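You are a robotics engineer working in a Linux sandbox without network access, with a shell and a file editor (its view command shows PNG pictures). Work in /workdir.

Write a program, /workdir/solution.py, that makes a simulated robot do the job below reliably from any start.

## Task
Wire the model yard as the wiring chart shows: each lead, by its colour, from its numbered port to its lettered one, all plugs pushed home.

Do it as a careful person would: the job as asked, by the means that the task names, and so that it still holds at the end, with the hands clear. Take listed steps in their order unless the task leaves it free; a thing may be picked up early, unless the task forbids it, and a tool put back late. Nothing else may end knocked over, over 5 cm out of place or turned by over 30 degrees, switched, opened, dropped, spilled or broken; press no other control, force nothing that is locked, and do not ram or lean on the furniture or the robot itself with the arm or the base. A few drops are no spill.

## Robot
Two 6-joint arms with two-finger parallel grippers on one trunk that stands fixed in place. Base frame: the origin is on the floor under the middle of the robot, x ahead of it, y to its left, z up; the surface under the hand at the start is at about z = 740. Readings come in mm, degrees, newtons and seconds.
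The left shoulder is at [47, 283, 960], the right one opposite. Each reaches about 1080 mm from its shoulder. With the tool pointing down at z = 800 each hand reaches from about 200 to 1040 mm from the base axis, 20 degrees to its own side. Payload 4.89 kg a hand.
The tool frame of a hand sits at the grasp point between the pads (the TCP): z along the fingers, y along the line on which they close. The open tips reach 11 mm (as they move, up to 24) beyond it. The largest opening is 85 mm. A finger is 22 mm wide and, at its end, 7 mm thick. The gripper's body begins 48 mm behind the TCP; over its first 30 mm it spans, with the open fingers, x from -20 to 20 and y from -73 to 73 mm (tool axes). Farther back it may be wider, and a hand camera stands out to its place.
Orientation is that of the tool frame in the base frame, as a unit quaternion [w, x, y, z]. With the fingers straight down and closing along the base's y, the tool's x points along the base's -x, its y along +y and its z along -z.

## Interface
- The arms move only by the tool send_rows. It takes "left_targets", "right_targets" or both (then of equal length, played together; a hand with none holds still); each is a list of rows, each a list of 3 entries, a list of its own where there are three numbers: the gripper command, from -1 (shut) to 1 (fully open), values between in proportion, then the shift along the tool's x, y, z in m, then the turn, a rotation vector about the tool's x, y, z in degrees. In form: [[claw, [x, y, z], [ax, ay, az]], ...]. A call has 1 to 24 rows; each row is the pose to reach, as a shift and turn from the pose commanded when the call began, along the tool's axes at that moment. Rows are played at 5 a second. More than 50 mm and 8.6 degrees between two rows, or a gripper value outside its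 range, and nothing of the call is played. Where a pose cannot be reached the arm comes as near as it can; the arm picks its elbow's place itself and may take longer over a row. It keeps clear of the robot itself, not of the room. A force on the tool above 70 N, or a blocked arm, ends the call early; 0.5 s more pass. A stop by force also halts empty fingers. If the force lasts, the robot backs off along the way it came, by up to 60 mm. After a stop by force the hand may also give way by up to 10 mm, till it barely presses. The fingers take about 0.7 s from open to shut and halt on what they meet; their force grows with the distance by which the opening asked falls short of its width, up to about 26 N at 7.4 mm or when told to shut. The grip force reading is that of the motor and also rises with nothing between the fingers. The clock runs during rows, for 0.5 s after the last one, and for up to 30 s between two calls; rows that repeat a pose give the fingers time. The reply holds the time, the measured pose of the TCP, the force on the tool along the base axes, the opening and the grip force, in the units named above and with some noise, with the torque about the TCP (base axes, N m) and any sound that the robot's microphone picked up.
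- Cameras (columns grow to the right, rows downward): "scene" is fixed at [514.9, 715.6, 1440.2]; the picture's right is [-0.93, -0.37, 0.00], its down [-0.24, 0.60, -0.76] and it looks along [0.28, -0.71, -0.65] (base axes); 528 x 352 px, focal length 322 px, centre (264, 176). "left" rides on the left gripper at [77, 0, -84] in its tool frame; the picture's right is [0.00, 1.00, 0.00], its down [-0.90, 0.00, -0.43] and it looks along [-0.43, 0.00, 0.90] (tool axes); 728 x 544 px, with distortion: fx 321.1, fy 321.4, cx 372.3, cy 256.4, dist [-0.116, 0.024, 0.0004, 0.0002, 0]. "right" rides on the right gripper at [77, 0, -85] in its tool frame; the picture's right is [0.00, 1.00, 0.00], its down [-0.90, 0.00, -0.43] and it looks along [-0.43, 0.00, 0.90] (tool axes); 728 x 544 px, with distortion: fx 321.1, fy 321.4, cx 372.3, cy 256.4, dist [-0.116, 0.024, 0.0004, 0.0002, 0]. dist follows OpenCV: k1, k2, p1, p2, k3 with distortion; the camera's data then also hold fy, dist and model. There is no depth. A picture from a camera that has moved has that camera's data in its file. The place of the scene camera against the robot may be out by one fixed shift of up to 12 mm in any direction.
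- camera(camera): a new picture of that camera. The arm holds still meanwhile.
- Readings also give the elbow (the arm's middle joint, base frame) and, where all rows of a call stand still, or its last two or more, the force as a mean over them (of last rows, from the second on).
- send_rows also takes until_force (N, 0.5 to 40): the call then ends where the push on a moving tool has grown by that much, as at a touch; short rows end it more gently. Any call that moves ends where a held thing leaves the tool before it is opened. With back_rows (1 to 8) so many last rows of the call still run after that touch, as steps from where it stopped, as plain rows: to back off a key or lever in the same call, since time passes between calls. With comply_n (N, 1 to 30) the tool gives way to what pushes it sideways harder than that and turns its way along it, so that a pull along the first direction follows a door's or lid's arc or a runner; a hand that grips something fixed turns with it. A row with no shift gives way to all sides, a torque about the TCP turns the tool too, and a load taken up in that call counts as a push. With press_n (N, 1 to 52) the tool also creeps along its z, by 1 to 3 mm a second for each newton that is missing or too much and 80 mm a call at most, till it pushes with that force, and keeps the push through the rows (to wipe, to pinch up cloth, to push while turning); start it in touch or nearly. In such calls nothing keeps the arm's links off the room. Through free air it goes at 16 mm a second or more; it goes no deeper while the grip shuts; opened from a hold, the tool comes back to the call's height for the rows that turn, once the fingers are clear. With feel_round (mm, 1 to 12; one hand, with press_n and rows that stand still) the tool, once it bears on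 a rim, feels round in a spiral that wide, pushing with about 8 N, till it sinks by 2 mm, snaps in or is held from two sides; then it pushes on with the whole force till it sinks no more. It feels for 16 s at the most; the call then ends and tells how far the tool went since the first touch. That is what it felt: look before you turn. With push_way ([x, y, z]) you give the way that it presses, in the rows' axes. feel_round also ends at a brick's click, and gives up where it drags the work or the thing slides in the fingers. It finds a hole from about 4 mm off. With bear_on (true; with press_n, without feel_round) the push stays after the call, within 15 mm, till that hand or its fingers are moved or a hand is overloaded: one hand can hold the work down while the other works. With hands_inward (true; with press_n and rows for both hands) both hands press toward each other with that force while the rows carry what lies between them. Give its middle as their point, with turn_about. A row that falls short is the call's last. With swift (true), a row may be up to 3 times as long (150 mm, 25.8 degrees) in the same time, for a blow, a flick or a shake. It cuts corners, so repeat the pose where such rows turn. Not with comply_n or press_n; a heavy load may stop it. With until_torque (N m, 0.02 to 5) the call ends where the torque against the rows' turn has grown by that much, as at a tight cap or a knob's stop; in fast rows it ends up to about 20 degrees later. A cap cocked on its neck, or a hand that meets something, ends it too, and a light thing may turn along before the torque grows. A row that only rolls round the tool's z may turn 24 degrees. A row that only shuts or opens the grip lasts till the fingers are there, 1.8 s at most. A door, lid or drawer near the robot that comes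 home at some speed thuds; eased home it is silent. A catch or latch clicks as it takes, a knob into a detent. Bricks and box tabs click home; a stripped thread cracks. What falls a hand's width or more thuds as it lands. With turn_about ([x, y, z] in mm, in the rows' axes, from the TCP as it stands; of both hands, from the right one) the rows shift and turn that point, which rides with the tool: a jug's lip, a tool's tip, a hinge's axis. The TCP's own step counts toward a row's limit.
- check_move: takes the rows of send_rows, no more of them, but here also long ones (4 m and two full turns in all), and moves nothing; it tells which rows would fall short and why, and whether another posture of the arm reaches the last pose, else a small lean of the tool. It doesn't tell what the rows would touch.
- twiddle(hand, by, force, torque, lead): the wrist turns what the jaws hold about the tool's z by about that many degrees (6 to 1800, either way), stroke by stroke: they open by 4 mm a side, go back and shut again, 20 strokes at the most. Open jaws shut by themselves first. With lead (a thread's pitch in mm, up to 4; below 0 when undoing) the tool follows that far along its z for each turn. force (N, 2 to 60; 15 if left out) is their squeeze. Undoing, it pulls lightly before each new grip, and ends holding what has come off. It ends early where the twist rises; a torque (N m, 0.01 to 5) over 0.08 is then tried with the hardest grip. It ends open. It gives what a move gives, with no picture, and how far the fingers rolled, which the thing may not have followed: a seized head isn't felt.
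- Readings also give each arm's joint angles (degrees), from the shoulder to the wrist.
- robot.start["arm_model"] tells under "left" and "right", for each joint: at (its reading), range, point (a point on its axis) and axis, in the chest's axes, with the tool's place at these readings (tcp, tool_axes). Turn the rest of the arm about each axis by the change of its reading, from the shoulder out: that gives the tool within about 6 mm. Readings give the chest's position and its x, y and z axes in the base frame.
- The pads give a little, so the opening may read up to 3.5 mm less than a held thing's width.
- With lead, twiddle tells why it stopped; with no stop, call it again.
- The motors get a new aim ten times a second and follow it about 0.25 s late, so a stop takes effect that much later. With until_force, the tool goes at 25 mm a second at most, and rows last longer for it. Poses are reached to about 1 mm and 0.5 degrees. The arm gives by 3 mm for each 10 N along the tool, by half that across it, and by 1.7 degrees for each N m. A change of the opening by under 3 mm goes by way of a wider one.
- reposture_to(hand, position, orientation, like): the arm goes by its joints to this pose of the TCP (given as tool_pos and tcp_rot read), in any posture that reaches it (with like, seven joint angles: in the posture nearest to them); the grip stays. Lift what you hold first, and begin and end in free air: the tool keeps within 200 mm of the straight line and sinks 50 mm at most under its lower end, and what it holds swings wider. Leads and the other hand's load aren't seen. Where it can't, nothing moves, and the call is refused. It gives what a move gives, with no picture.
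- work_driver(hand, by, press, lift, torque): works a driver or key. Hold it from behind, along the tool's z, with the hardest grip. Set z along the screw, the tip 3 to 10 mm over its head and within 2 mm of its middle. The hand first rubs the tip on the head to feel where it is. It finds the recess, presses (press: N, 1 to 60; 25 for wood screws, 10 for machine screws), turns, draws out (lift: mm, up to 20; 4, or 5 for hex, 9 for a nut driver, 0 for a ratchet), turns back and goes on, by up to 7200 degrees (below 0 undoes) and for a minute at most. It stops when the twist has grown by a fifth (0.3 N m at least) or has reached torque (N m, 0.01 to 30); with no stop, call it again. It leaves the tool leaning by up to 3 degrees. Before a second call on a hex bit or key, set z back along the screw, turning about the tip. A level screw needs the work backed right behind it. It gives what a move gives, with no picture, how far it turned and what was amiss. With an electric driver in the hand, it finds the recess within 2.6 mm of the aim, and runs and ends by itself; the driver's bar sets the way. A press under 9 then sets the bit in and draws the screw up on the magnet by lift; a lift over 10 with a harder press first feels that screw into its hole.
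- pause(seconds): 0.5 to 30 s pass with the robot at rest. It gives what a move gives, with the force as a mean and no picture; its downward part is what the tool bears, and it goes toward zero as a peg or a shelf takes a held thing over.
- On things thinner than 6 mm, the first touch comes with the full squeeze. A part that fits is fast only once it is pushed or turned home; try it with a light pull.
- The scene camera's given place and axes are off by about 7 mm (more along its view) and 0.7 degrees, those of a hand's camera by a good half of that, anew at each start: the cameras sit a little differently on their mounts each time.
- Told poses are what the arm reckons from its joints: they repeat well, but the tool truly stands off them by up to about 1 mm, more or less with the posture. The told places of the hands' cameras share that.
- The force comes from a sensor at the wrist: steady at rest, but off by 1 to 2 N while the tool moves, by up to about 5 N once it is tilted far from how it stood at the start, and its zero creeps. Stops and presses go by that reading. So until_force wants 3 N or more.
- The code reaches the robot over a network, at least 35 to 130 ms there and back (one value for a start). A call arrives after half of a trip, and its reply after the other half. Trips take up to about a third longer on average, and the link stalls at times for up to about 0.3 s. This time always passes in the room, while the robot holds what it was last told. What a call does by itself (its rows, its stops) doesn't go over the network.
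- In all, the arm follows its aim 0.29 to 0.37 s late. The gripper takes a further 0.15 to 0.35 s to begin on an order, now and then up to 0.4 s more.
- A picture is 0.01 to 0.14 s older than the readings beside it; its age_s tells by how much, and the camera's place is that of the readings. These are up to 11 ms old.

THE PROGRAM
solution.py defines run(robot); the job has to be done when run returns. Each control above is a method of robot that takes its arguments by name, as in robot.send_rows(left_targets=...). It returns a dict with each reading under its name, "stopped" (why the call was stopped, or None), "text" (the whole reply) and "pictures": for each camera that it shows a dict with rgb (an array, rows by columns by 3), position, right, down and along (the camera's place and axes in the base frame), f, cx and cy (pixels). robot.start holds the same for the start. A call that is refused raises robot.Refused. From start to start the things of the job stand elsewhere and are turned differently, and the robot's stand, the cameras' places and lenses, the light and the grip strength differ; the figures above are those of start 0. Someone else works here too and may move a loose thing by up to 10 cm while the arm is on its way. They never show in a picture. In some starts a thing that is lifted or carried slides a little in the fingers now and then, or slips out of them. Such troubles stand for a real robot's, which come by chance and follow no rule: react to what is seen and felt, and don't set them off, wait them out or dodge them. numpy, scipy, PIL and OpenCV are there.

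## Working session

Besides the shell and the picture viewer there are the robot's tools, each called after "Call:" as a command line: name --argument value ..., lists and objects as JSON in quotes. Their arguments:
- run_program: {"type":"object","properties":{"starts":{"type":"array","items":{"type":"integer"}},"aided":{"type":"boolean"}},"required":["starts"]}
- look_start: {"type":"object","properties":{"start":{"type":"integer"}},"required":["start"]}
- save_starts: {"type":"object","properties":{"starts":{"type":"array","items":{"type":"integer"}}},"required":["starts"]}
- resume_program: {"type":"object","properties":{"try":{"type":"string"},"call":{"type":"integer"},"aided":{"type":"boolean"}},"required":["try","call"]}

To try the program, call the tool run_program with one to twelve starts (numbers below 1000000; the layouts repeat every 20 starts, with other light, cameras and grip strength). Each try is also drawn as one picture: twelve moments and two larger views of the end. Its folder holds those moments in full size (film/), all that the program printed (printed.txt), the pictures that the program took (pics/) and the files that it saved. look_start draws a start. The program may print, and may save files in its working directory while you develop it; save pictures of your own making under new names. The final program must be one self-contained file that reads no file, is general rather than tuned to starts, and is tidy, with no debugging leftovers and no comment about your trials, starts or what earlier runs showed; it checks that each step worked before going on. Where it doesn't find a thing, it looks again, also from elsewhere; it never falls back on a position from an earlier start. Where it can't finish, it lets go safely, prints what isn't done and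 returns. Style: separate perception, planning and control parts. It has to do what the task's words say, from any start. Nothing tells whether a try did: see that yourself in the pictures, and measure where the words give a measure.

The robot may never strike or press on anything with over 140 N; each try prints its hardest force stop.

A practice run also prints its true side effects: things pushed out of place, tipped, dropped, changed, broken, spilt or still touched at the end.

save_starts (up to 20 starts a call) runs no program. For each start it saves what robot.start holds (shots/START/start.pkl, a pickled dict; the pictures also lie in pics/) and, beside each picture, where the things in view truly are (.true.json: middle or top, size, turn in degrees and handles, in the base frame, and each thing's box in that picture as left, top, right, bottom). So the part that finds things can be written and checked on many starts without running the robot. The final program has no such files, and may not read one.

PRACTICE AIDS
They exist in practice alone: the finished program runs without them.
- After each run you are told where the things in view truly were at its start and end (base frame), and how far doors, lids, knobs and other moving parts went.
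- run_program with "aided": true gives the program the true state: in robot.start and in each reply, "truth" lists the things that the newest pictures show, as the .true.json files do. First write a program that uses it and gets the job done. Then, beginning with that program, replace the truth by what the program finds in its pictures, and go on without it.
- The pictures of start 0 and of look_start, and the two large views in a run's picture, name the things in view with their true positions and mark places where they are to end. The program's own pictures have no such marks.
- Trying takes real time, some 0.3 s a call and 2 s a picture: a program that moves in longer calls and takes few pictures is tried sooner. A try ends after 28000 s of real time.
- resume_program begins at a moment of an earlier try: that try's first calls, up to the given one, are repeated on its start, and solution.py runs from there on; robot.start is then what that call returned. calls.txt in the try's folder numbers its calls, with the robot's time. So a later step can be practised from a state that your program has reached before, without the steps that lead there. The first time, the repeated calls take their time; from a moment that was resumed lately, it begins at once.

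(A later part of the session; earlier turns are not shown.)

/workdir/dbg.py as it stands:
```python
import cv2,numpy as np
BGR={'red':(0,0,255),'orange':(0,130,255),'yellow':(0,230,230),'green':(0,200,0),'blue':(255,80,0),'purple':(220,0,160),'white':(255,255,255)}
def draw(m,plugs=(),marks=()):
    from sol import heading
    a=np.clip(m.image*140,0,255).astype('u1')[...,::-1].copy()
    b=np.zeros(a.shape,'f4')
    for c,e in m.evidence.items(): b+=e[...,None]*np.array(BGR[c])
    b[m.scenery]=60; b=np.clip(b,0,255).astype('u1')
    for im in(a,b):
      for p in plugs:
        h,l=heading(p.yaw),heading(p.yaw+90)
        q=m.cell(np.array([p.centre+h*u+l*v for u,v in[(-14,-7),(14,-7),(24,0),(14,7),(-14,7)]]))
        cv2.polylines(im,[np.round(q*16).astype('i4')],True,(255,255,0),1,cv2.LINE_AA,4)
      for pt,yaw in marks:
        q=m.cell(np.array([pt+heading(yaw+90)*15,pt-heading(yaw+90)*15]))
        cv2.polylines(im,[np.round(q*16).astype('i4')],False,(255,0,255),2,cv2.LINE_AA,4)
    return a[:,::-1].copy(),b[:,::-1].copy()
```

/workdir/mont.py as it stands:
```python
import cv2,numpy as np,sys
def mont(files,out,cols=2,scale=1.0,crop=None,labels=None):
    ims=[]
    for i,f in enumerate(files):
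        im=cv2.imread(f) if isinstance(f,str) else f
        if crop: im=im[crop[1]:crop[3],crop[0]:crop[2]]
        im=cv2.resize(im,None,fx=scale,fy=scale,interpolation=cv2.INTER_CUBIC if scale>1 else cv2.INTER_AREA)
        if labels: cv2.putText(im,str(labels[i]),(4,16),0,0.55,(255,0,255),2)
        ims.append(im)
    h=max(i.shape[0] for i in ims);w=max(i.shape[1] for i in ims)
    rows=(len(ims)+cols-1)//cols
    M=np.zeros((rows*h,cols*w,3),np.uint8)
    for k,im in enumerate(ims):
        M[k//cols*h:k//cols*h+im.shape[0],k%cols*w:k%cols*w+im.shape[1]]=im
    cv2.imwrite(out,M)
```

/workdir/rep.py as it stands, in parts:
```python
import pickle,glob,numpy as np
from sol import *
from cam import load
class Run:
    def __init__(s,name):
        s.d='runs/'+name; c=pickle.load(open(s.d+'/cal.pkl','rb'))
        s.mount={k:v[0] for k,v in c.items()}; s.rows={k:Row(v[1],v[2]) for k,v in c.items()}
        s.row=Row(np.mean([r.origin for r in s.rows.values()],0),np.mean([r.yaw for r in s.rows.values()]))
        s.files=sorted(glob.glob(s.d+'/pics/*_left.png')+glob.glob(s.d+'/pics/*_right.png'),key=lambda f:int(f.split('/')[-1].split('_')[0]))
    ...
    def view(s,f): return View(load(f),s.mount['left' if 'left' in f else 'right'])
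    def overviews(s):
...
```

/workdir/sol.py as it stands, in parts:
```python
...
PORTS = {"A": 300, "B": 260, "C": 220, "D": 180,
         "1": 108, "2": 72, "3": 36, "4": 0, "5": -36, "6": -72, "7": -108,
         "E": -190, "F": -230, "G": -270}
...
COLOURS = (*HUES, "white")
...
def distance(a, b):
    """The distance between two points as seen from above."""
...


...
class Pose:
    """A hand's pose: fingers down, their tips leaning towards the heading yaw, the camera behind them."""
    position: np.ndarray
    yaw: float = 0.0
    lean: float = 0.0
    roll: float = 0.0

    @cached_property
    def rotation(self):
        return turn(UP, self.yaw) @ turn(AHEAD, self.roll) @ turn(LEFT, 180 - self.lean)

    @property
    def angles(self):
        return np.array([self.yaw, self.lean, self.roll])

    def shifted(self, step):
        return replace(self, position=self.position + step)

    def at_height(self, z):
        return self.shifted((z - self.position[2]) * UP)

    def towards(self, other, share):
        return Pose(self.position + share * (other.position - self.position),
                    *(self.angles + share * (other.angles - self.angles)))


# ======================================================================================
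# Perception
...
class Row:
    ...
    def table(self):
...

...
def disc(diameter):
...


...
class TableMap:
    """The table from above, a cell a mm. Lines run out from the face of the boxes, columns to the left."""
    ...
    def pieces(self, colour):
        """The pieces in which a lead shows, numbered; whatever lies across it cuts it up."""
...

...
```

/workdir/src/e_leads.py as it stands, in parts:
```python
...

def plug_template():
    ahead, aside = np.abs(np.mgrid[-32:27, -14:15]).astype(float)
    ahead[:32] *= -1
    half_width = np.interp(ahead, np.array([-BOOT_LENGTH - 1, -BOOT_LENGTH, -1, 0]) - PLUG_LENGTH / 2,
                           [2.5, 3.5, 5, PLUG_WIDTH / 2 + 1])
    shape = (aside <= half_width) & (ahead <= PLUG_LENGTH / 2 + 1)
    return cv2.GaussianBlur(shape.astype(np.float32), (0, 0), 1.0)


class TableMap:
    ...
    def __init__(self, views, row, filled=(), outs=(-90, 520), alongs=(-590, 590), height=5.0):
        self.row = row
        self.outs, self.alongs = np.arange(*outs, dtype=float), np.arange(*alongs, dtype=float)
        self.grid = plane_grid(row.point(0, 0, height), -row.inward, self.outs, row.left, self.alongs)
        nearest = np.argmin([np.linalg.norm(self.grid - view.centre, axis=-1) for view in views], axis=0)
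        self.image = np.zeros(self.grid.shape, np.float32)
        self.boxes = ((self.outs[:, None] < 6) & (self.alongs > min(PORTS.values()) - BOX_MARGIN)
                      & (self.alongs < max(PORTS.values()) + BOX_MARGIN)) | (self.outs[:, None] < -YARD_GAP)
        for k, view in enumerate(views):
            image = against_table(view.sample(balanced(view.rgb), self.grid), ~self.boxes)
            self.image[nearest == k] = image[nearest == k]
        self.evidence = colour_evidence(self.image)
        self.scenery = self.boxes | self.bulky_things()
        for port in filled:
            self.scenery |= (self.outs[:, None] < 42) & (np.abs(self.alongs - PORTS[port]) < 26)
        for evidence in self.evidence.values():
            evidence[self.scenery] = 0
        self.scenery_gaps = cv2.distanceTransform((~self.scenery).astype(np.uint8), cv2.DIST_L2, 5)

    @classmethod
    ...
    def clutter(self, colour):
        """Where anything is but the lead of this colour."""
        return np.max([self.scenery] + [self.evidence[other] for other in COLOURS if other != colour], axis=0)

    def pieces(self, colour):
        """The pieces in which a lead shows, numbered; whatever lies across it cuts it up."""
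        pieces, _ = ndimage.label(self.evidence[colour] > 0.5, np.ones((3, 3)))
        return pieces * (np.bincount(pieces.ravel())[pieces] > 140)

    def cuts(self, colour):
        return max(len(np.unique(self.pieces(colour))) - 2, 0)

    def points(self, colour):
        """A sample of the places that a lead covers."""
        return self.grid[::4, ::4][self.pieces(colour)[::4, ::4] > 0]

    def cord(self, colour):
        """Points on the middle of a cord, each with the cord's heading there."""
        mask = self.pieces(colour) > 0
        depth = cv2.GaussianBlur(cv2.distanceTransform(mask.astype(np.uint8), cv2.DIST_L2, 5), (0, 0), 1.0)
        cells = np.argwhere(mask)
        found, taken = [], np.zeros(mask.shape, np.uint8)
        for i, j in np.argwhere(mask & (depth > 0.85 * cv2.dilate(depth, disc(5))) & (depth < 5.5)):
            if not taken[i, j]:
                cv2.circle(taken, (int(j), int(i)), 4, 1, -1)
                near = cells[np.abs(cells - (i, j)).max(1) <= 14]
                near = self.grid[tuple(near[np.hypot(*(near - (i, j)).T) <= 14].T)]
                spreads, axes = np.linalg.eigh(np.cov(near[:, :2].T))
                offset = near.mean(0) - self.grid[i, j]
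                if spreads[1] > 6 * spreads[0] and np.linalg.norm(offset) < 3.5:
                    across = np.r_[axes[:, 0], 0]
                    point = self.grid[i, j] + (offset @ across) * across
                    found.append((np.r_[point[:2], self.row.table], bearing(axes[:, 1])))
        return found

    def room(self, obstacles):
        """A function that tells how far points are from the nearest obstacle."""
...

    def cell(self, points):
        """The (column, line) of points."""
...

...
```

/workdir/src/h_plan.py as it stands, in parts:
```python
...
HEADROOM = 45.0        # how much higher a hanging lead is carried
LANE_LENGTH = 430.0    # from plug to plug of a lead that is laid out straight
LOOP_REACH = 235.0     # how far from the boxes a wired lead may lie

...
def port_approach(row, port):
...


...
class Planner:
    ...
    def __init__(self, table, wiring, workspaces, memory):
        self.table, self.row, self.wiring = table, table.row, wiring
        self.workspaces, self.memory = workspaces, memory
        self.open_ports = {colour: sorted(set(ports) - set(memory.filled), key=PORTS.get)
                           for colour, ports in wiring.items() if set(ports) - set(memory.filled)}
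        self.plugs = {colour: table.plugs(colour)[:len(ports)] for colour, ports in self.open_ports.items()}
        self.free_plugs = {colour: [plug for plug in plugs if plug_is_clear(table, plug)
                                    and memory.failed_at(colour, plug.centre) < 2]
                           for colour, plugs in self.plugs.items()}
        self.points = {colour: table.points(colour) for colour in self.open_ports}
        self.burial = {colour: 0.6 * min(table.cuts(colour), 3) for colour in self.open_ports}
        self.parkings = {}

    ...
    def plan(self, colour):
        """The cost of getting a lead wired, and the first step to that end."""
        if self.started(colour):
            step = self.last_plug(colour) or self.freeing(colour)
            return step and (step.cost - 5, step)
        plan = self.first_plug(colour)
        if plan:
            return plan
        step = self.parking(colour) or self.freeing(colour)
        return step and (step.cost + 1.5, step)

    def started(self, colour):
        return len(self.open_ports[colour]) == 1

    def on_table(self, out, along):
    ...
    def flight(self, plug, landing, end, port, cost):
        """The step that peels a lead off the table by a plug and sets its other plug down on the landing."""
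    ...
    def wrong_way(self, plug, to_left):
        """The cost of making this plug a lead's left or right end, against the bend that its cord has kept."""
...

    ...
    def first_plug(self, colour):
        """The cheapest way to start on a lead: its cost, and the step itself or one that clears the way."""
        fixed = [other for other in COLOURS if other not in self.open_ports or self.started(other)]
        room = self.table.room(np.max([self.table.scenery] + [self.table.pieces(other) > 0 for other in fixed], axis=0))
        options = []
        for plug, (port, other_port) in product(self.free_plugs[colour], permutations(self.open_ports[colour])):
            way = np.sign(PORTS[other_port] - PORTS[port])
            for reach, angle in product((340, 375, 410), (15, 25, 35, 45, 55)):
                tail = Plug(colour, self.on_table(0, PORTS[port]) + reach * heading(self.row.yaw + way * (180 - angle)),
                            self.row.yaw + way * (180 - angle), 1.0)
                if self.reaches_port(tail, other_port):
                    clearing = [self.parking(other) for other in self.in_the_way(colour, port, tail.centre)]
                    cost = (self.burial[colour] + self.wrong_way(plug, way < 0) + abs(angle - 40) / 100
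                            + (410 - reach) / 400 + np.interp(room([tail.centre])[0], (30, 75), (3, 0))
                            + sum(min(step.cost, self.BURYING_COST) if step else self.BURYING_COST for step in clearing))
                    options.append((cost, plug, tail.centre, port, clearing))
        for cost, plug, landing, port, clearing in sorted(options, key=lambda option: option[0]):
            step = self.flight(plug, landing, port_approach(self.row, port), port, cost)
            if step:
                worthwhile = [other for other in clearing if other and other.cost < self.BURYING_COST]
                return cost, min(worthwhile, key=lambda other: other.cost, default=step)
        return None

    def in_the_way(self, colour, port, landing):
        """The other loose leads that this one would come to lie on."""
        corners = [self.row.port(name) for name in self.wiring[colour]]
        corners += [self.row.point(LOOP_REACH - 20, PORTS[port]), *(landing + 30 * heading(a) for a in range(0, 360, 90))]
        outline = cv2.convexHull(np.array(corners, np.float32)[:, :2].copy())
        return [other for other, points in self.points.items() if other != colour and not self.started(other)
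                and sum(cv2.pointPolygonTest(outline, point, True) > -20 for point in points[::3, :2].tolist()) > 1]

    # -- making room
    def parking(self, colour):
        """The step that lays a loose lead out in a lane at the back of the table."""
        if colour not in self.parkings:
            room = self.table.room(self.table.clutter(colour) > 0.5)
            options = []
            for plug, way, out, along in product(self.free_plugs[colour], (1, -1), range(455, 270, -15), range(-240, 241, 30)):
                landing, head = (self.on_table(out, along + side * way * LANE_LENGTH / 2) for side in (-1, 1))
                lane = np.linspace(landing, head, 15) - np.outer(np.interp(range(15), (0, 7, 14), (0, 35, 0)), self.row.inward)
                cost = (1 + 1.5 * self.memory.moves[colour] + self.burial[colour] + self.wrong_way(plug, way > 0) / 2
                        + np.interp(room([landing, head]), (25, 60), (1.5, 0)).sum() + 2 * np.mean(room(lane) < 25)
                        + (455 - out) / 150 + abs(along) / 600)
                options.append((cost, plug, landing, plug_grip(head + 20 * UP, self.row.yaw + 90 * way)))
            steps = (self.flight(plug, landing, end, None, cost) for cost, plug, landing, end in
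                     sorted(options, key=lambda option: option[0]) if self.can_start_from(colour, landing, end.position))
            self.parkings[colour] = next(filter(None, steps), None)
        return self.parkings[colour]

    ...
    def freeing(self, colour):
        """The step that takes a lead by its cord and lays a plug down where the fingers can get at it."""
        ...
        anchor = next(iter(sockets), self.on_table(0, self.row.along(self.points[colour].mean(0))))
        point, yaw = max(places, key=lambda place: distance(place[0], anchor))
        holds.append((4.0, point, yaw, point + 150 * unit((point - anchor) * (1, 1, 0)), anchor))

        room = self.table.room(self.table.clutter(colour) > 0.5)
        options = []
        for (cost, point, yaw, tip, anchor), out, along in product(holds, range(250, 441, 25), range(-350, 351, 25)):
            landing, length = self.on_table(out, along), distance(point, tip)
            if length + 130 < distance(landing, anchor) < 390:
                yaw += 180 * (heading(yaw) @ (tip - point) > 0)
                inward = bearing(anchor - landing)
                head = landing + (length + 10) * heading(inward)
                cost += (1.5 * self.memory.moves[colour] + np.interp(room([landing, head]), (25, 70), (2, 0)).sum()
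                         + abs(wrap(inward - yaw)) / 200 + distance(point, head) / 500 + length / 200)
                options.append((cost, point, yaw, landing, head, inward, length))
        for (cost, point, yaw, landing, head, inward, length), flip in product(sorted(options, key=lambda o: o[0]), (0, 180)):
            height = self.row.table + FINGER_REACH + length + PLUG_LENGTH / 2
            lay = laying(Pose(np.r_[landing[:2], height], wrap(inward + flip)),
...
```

View /workdir/v/a.png

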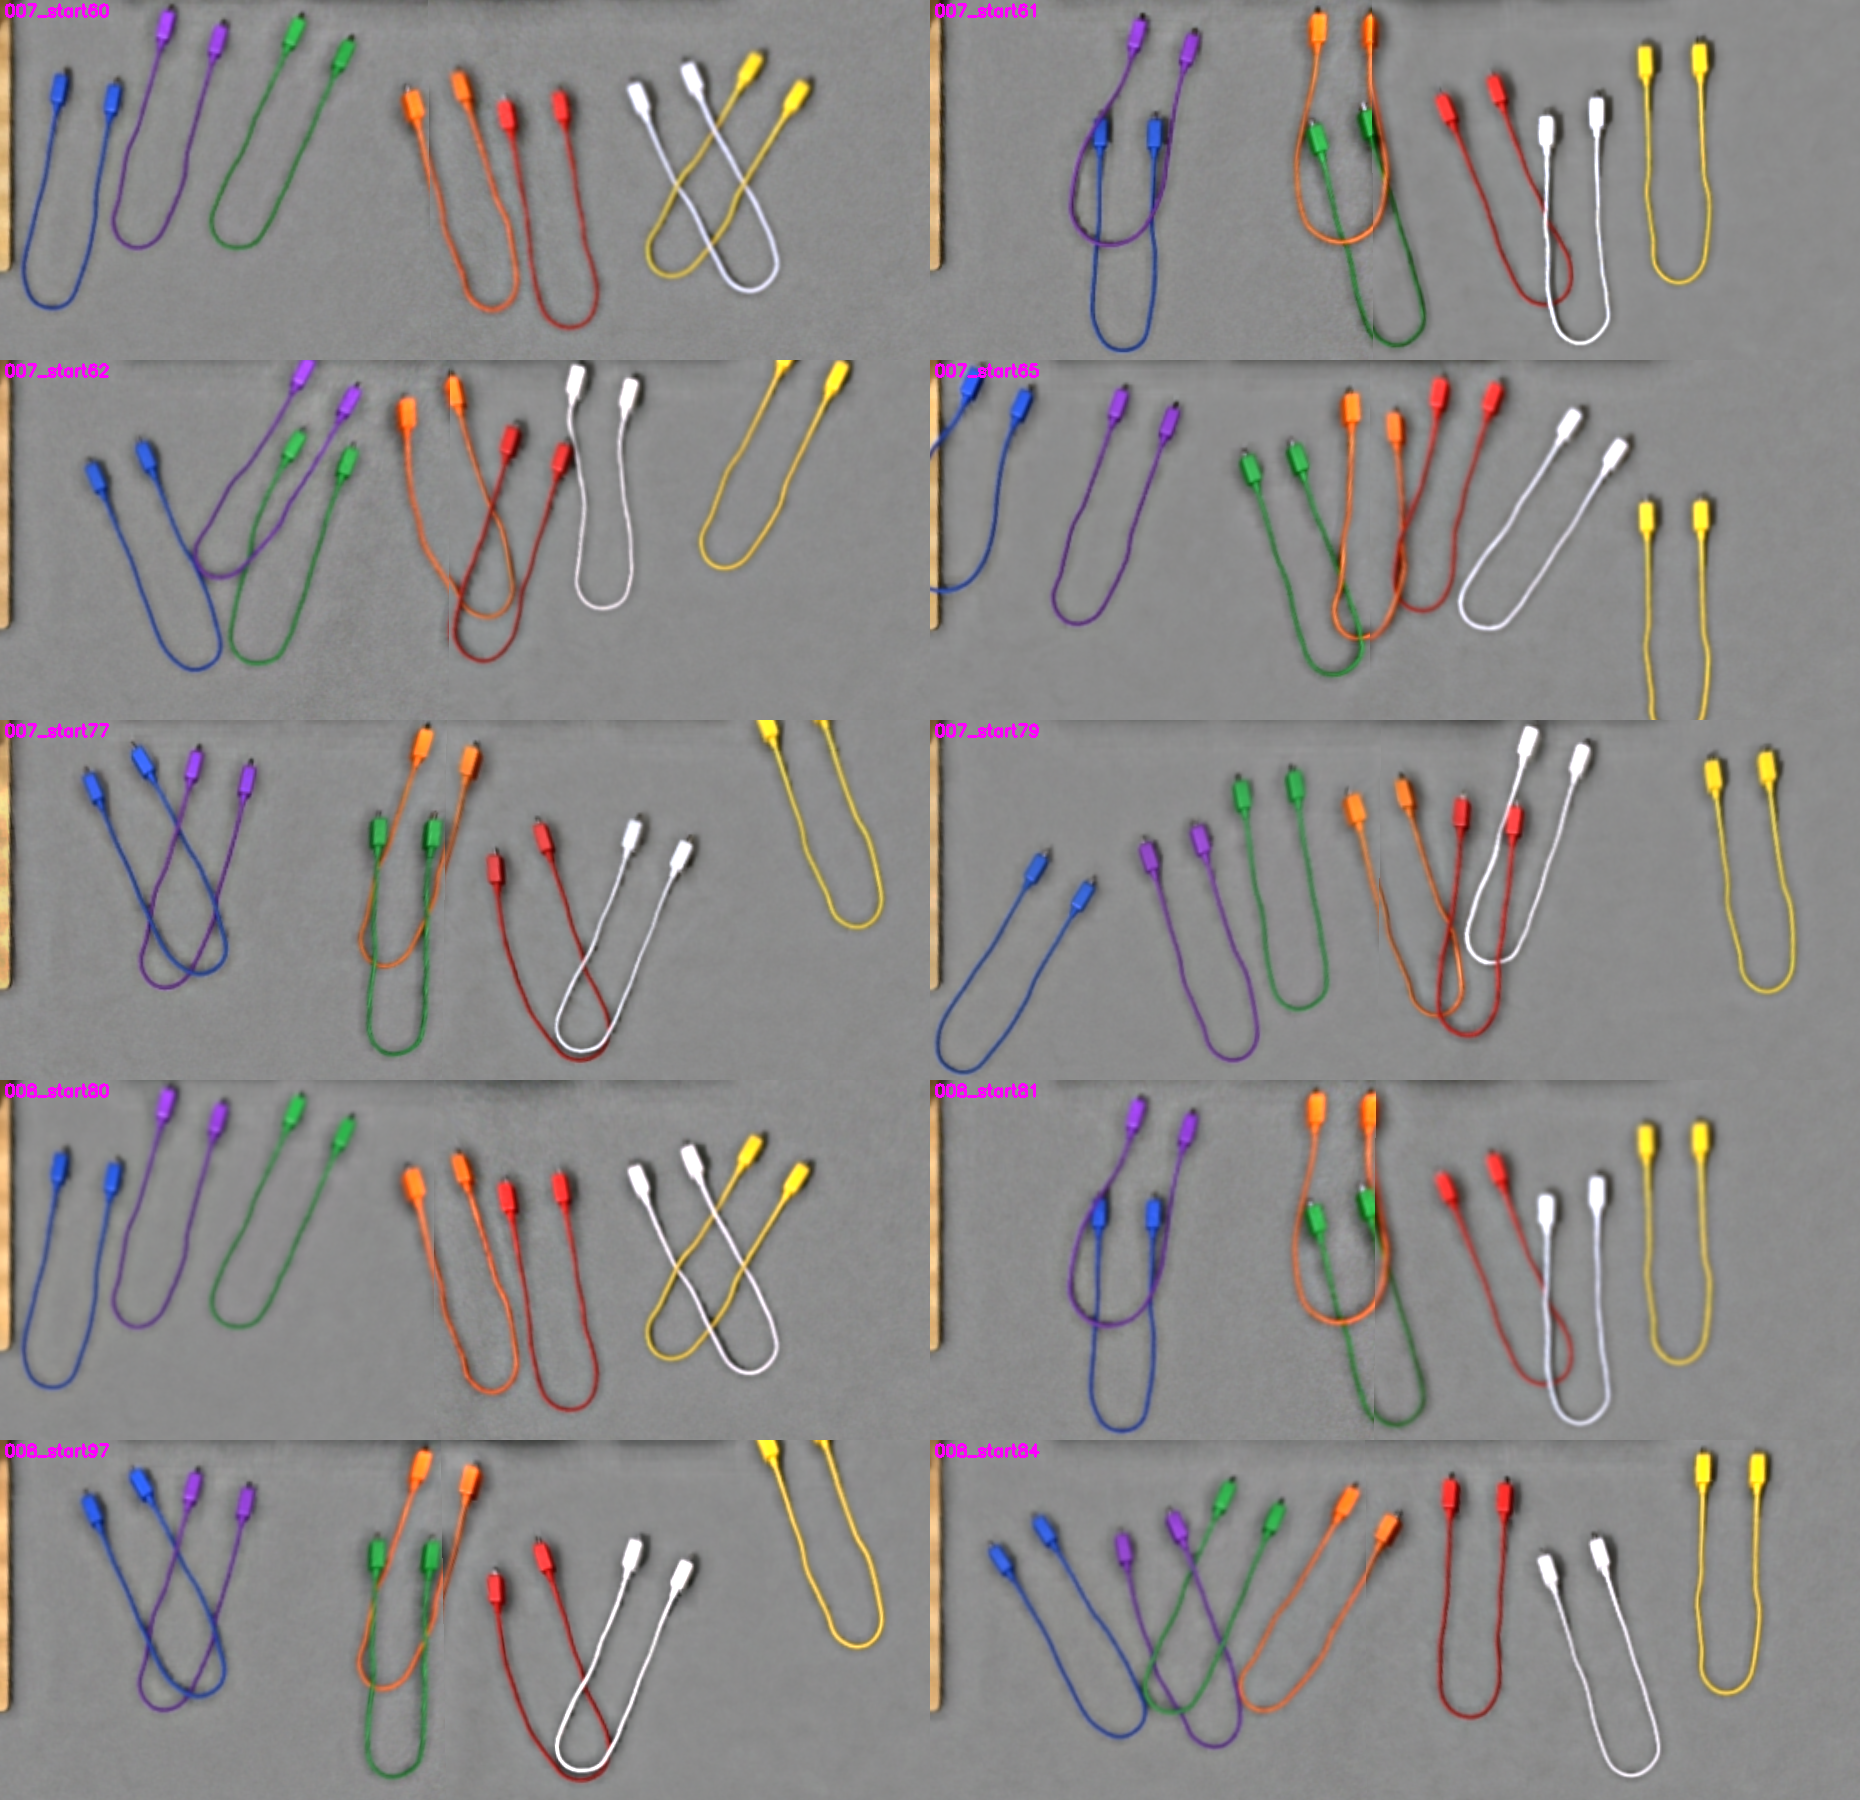

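View /workdir/v/b.png

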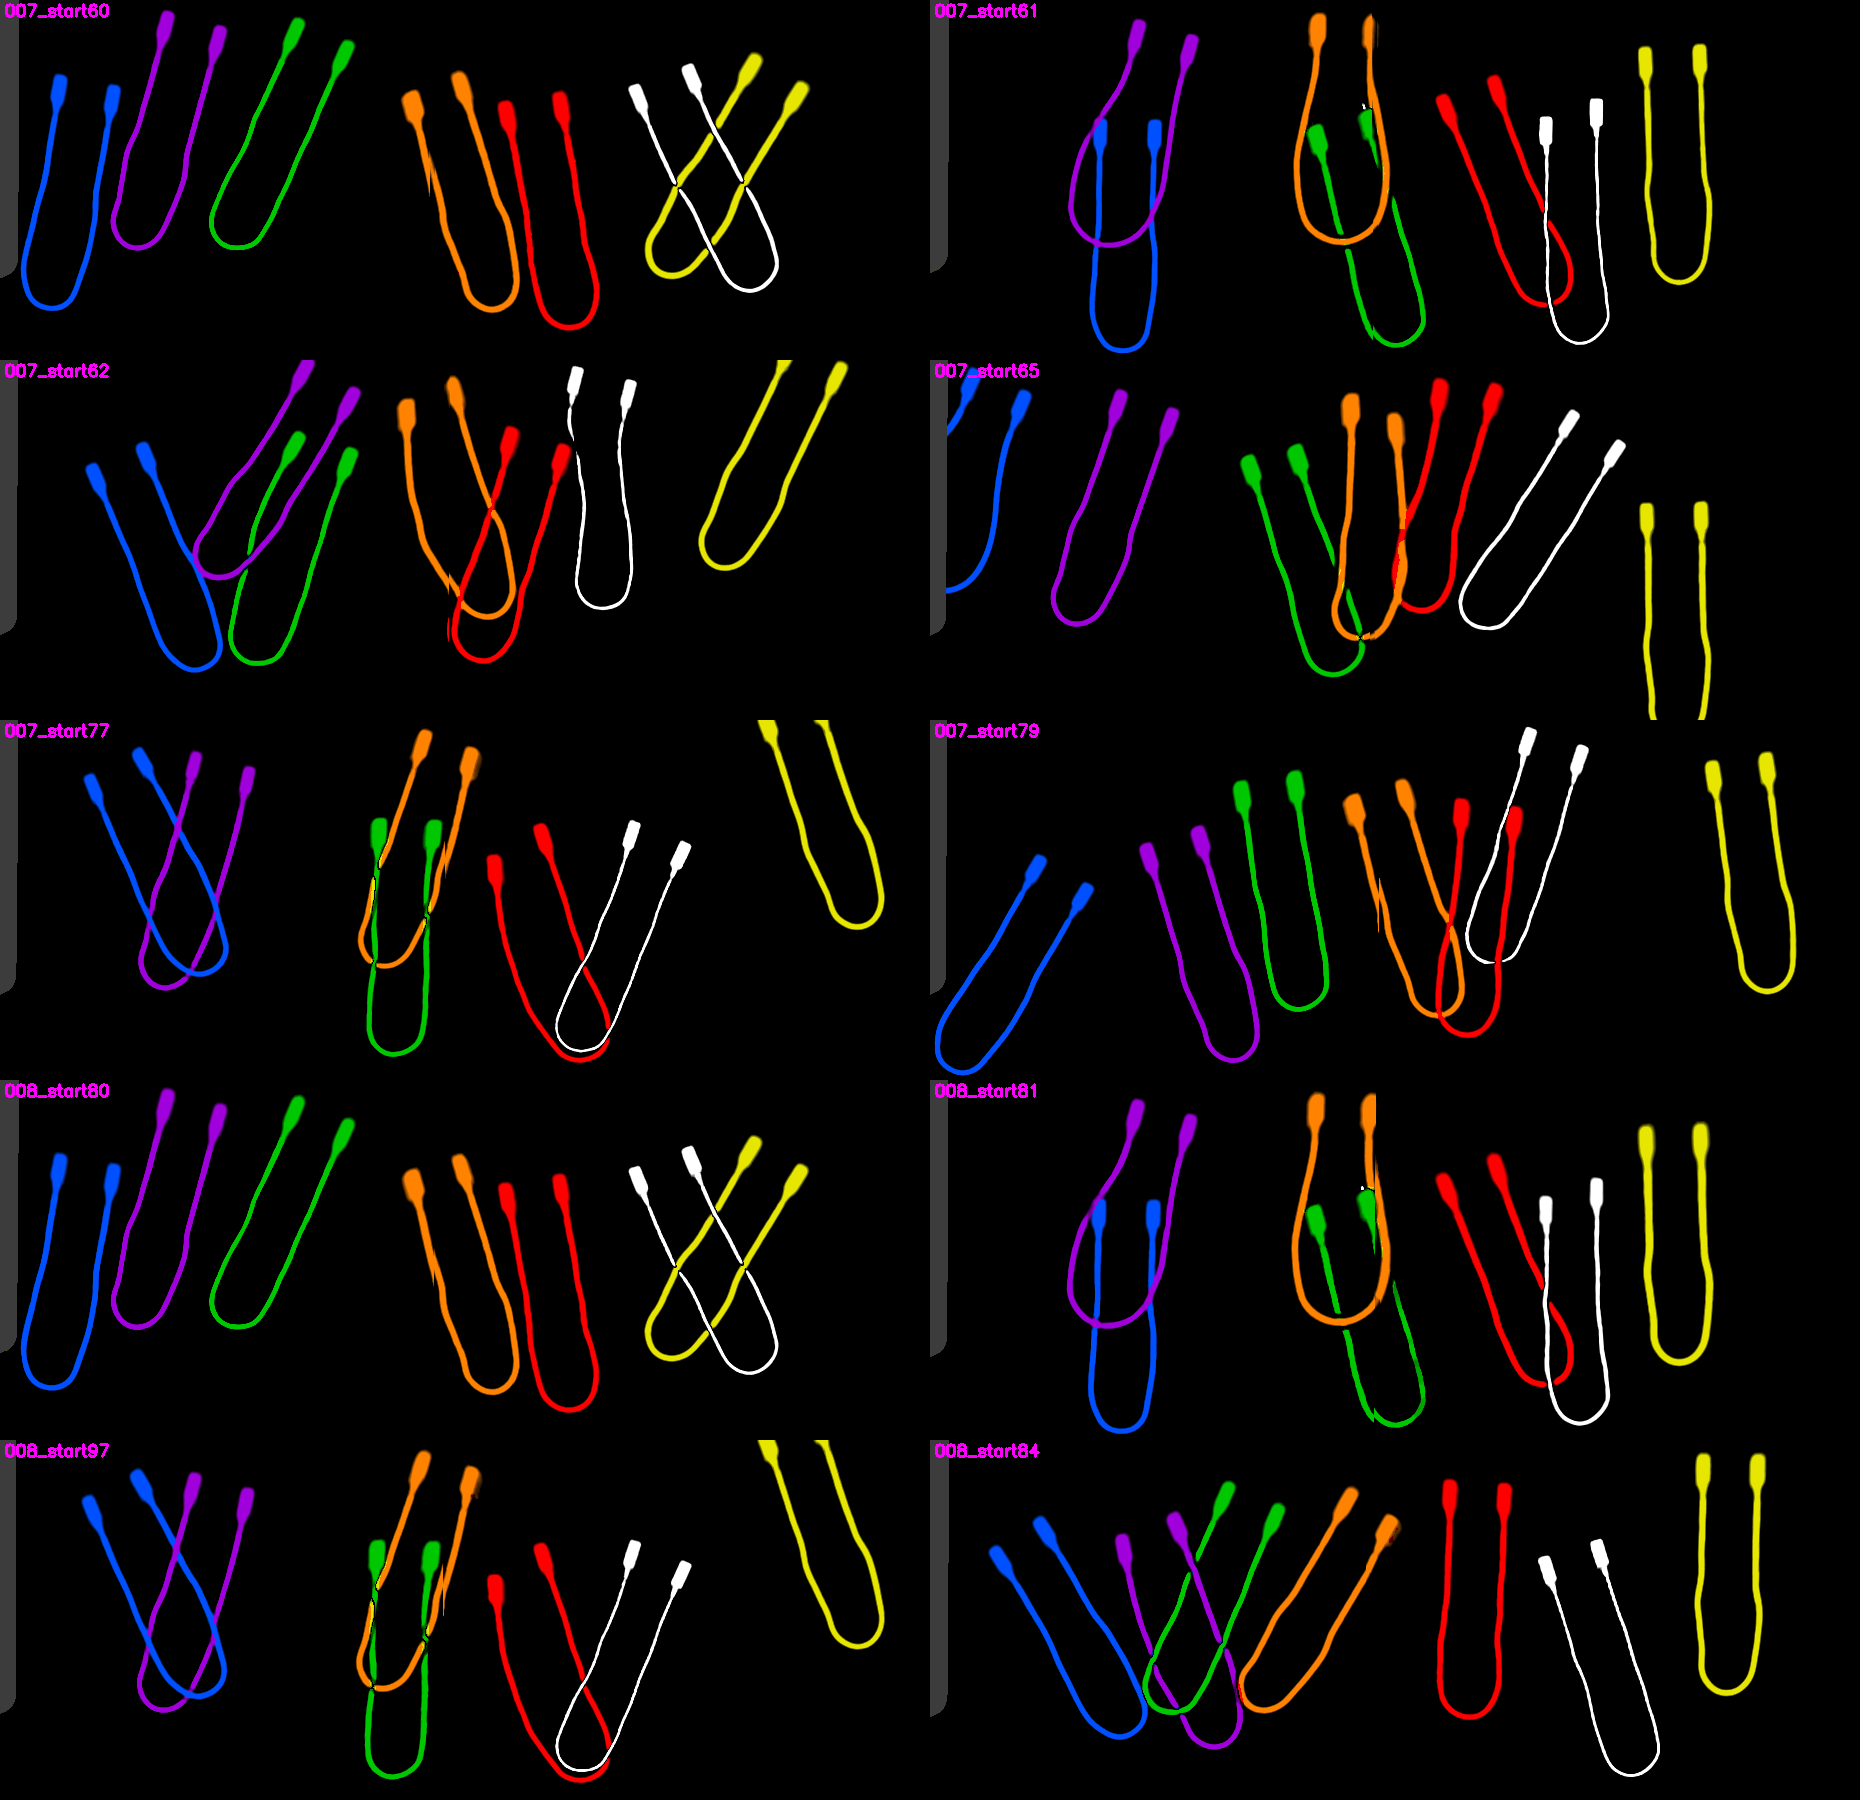

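```bash
cd /workdir && cat > t4.py <<'E'
from rep import *
from dbg import draw
from mont import mont
import pickle,os
names=['007_start60','007_start62','007_start65','007_start77','008_start97','008_start84']
ims=[];ev=[]
for n in names:
    R=Run(n); a,b=R.overviews()[0]
    m=TableMap([R.view(a),R.view(b)],R.row)
    A,B=draw(m)
    ims+=[A,B]
    for c in COLOURS:
        P=m.pieces(c)
        L=[(int((P==k).sum()),int(m.outs[np.nonzero(P==k)[0]].mean()),int(m.alongs[np.nonzero(P==k)[1]].mean())) for k in np.unique(P)[1:]]
        if len(L)>1 or c=='white': print(n,c,L)
mont(ims,'v/a.png',4,0.4)
E
python t4.py
```

```text
007_start60 yellow [(838, 94, -301), (1525, 161, -324), (1471, 228, -237)]
007_start60 white [(299, -58, 572), (820, 118, -266), (694, 131, -208), (1021, 253, -299)]
007_start62 orange [(1081, 81, -26), (1752, 136, 21), (923, 226, -59)]
007_start62 green [(978, 129, 162), (2107, 213, 141)]
007_start62 white [(263, -42, 581), (492, 41, -134), (1605, 146, -170)]
007_start65 red [(1597, 110, -54), (2003, 143, -95)]
007_start65 orange [(1981, 150, 22), (1071, 110, -28), (863, 242, -24)]
007_start65 green [(1060, 140, 60), (1952, 216, 82), (266, 261, 15)]
007_start65 blue [(690, 45, 403), (1613, 133, 370)]
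007_start65 white [(192, -59, 582), (2475, 163, -174)]
007_start77 red [(1055, 168, -117), (1724, 248, -84), (352, 286, -158)]
007_start77 orange [(1028, 72, 30), (1384, 105, -16), (388, 218, 74), (350, 240, 34)]
007_start77 green [(632, 133, 61), (2403, 234, 30)]
007_start77 blue [(707, 68, 287), (2473, 172, 279)]
007_start77 purple [(1171, 113, 261), (973, 114, 202), (331, 232, 235), (588, 256, 284)]
007_start77 white [(217, -44, 583), (1950, 206, -188)]
008_start97 red [(1059, 168, -117), (1795, 248, -84), (352, 286, -159)]
008_start97 orange [(1127, 75, 31), (1496, 110, -15), (442, 220, 75), (410, 242, 36)]
008_start97 green [(621, 133, 63), (811, 142, 10), (275, 225, 66), (1407, 298, 39)]
008_start97 blue [(796, 70, 288), (2658, 173, 281)]
008_start97 purple [(1229, 110, 262), (1014, 112, 203), (315, 233, 236), (553, 259, 285)]
008_start97 white [(306, -49, 583), (1959, 208, -188)]
008_start84 green [(727, 82, 152), (2458, 186, 156)]
008_start84 purple [(1091, 134, 177), (961, 152, 238), (196, 235, 138), (257, 257, 204), (604, 300, 152)]
008_start84 white [(458, -40, 577), (2149, 208, -228)]
```

View /workdir/v/a.png

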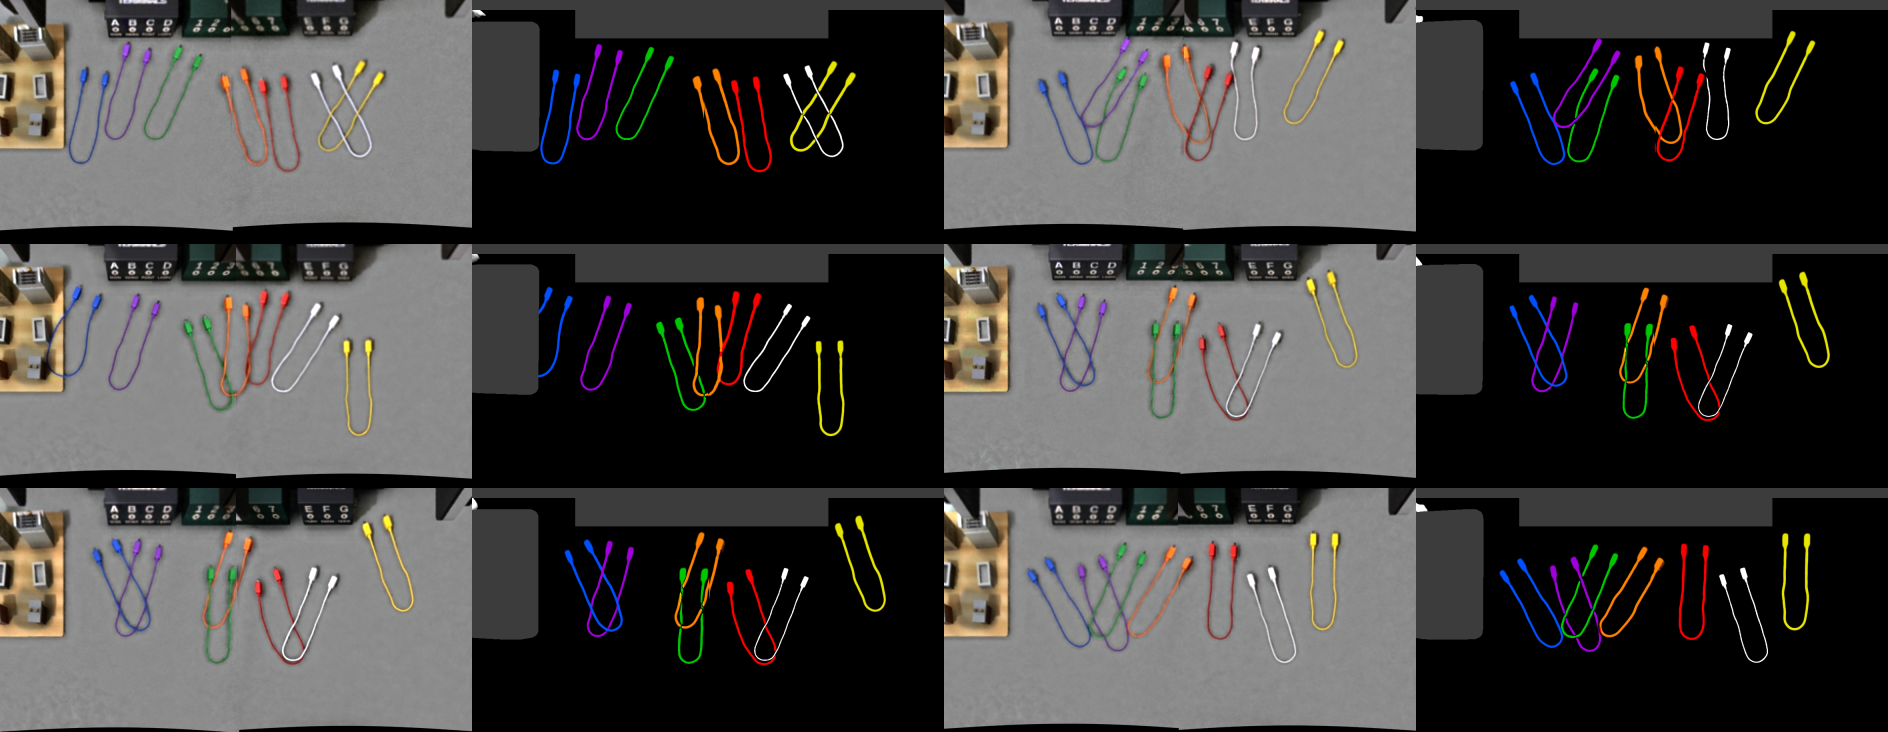

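```bash
cd /workdir && cp -r src old/src_lift1 && python - <<'E'
import re
def sub(f,a,b):
    s=open(f).read(); assert s.count(a)==1,(f,a,s.count(a)); open(f,'w').write(s.replace(a,b))
f='src/e_leads.py'
sub(f,'''        for port in filled:
            self.scenery |= (self.outs[:, None] < 42) & (np.abs(self.alongs - PORTS[port]) < 26)
        for evidence in self.evidence.values():
            evidence[self.scenery] = 0
        self.scenery_gaps = cv2.distanceTransform((~self.scenery).astype(np.uint8), cv2.DIST_L2, 5)
''','''        self.fixtures = self.scenery.copy()
        for port in filled:
            self.fixtures |= (self.outs[:, None] < 42) & (np.abs(self.alongs - PORTS[port]) < 26)
        for evidence in self.evidence.values():
            evidence[self.fixtures] = 0
''')
sub(f,'''np.max([self.scenery] + [self.evidence[other]''','''np.max([self.fixtures] + [self.evidence[other]''')
sub(f,'''    def pieces(self, colour):
        """The pieces in which a lead shows, numbered; whatever lies across it cuts it up."""
        pieces, _ = ndimage.label(self.evidence[colour] > 0.5, np.ones((3, 3)))
        return pieces * (np.bincount(pieces.ravel())[pieces] > 140)

    def cuts(self, colour):
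        return max(len(np.unique(self.pieces(colour))) - 2, 0)

    def points(self, colour):
        """A sample of the places that a lead covers."""
        return self.grid[::4, ::4][self.pieces(colour)[::4, ::4] > 0]
''','''    @cached_property
    def pieces(self):
        return {colour: lead_pieces(evidence) for colour, evidence in self.evidence.items()}

    def points(self, colour):
        """A sample of the places that a lead covers."""
        return self.grid[::4, ::4][self.pieces[colour][::4, ::4] > 0]

    def touching(self, colour):
        """The other leads that touch or cross this one."""
        near = cv2.dilate((self.pieces[colour] > 0).astype(np.uint8), disc(9)) > 0
        return [other for other in COLOURS if other != colour and self.pieces[other][near].any()]

    def buried_share(self, plug):
        """The share of a lead that lies beyond the first thing across it, as one goes along it from a plug."""
        pieces = self.pieces[plug.colour]
        column, line = np.round(self.cell(plug.centre)).astype(int)
        own = pieces[max(line - 5, 0):line + 6, max(column - 5, 0):column + 6].max(initial=0)
        return float(np.mean(pieces[pieces > 0] != own)) if own else 1.0
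''')
sub(f,"mask = self.pieces(colour) > 0","mask = self.pieces[colour] > 0")
sub(f,'''def plug_template():''','''def lead_pieces(evidence):
    """The pieces in which a lead shows, numbered: whatever lies across it cuts it up. Far-off specks are left out."""
    pieces, _ = ndimage.label(evidence > 0.5, np.ones((3, 3)))
    pieces *= np.bincount(pieces.ravel())[pieces] > 140
    groups, _ = ndimage.label(cv2.dilate((pieces > 0).astype(np.uint8), np.ones((121, 121))))
    return pieces * (groups == np.bincount(groups[pieces > 0], minlength=1).argmax())


def plug_template():''')
f='src/h_plan.py'
sub(f,'''LANE_LENGTH = 430.0    # from plug to plug of a lead that is laid out straight
''','''LEAD_LENGTH = 470.0    # from the middle of one plug to that of the other
LANE_LENGTH = 430.0    # the same for a lead that is laid out nearly straight
''')
sub(f,'''        self.burial = {colour: 0.6 * min(table.cuts(colour), 3) for colour in self.open_ports}
''','''        self.touching = {colour: table.touching(colour) for colour in self.open_ports}
''')
sub(f,'''            return step and (step.cost - 5, step)
        plan = self.first_plug(colour)
        if plan:
            return plan
        step = self.parking(colour) or self.freeing(colour)
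        return step and (step.cost + 1.5, step)

    def started(self, colour):
        return len(self.open_ports[colour]) == 1
''','''            return step and (step.cost - 20, step)
        woven = self.uppermost(colour) == colour and all(map(self.burial, self.free_plugs[colour]))
        if woven and self.parking(colour):
            return self.parking(colour).cost - 10, self.parking(colour)
        plan = self.first_plug(colour)
        if plan:
            return plan
        step = self.parking(colour) or self.freeing(colour)
        return step and (step.cost + (1.5 if self.uppermost(colour) == colour else 10), step)

    def started(self, colour):
        return len(self.open_ports[colour]) == 1

    def burial(self, plug):
        """From 0, if nothing lies on a lead, to 1, if something does right behind this plug."""
        return self.table.buried_share(plug) if self.touching[plug.colour] else 0.0

    def uppermost(self, colour):
        """The loose lead that has to be lifted first on the way to this one."""
        def depth(lead):
            burial = min(map(self.burial, self.free_plugs[lead]), default=2.0)
            return burial and burial + 0.1 * self.memory.moves[lead]

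        loose = [other for other in self.touching[colour] if other in self.open_ports and not self.started(other)]
        top = min([colour, *loose], key=depth)
        return colour if top == colour else self.uppermost(top)
''')
sub(f,'''[self.table.scenery] + [self.table.pieces(other) > 0 for other in fixed]''','''[self.table.fixtures] + [self.table.pieces[other] > 0 for other in fixed]''')
sub(f,'''            way = np.sign(PORTS[other_port] - PORTS[port])
''','''            way = np.sign(PORTS[other_port] - PORTS[port])
            plug_cost = self.wrong_way(plug, way < 0) + (10 + 5 * self.burial(plug) if self.burial(plug) else 0)
''')
sub(f,'''                    clearing = [self.parking(other) for other in self.in_the_way(colour, port, tail.centre)]
                    cost = (self.burial[colour] + self.wrong_way(plug, way < 0) + abs(angle - 40) / 100
                            + (410 - reach) / 400 + np.interp(room([tail.centre])[0], (30, 75), (3, 0))
                            + sum(min(step.cost, self.BURYING_COST) if step else self.BURYING_COST for step in clearing))
                    options.append((cost, plug, tail.centre, port, clearing))
        for cost, plug, landing, port, clearing in sorted(options, key=lambda option: option[0]):
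            step = self.flight(plug, landing, port_approach(self.row, port), port, cost)
            if step:
                worthwhile = [other for other in clearing if other and other.cost < self.BURYING_COST]
                return cost, min(worthwhile, key=lambda other: other.cost, default=step)
        return None
''','''                    blockers = self.in_the_way(colour, port, tail.centre)
                    blockers |= {self.uppermost(other) for other in blockers}
                    clearing = [step for step in map(self.parking, sorted(blockers))
                                if step and step.cost < self.BURYING_COST]
                    cost = (plug_cost + abs(angle - 40) / 100 + (410 - reach) / 400
                            + np.interp(room([tail.centre])[0], (30, 75), (3, 0))
                            + sum(step.cost for step in clearing) + self.BURYING_COST * (len(blockers) - len(clearing)))
                    options.append((cost, plug, tail.centre, port, clearing))
        for cost, plug, landing, port, clearing in sorted(options, key=lambda option: option[0]):
            step = self.flight(plug, landing, port_approach(self.row, port), port, cost)
            if step:
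                ready = [other for other in clearing if self.uppermost(other.colour) == other.colour]
                return cost, min(ready, key=lambda other: other.cost, default=step)
        return None
''')
sub(f,'''        return [other for other, points in self.points.items() if other != colour and not self.started(other)
                and sum(cv2.pointPolygonTest(outline, point, True) > -20 for point in points[::3, :2].tolist()) > 1]
''','''        return {other for other, points in self.points.items() if other != colour and not self.started(other)
                and sum(cv2.pointPolygonTest(outline, point, True) > -20 for point in points[::3, :2].tolist()) > 1}
''')
sub(f,'''            for plug, way, out, along in product(self.free_plugs[colour], (1, -1), range(455, 270, -15), range(-240, 241, 30)):''',
'''            burial = {id(plug): self.burial(plug) for plug in self.free_plugs[colour]}
            for plug, way, out, along in product(self.free_plugs[colour], (1, -1), range(455, 270, -15), range(-240, 241, 30)):''')
sub(f,'''                cost = (1 + 1.5 * self.memory.moves[colour] + self.burial[colour] + self.wrong_way(plug, way > 0) / 2
''','''                cost = (1 + 1.5 * self.memory.moves[colour] + self.wrong_way(plug, way > 0) / 2
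                        + 10 * (burial[id(plug)] - min(burial.values()))
''')
sub(f,'''            if length + 130 < distance(landing, anchor) < 390:
''','''            if length + 130 < distance(landing, anchor) < np.sqrt(max((LEAD_LENGTH - 30 - length) ** 2 - (length + 60) ** 2, 0)):
''')
E
sed -n 1,60p t.py
```

```text
from rep import *
import time,sys
st=pickle.load(open('shots/0/start.pkl','rb'))
W={s:Workspace(st,s) for s in('left','right')}
wiring={'red': ('1', 'B'), 'orange': ('7', 'G'), 'yellow': ('3', 'D'), 'green': ('4', 'C'), 'blue': ('2', 'A'), 'purple': ('6', 'E'), 'white': ('5', 'F')}
def desc(s,r):
    oa=lambda p:f'({r.out(p):.0f},{r.along(p):.0f})'
    return s and f'{s.side[0].upper()} {s.colour} {"plug" if s.plug else "CORD"} {oa(s.grip.position)} y{s.grip.yaw:.0f} c{s.cost:.1f} -> '+(f'{oa(s.lay[0].position)} ' if s.lay[1:] else '')+(s.port or oa(s.lay[-1].position))
if __name__=='__main__':
  for n in [f'007_start{k}' for k in (60,61,62,65,77,79)]:
    r=Run(n); a,b=r.overviews()[0]; t0=time.time()
    m=TableMap([r.view(a),r.view(b)],r.row)
    p=Planner(m,wiring,W,Memory()); s=p.next_step()
    print(n,r.row.origin.round(),desc(s,r.row),round(time.time()-t0,1))
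    for c in COLOURS:
        q=p.plan(c); print('   ',c,len(p.free_plugs[c]),m.cuts(c),q and round(float(q[0]),1),q and desc(q[1],r.row),'|',desc(p.parking(c),r.row))
```

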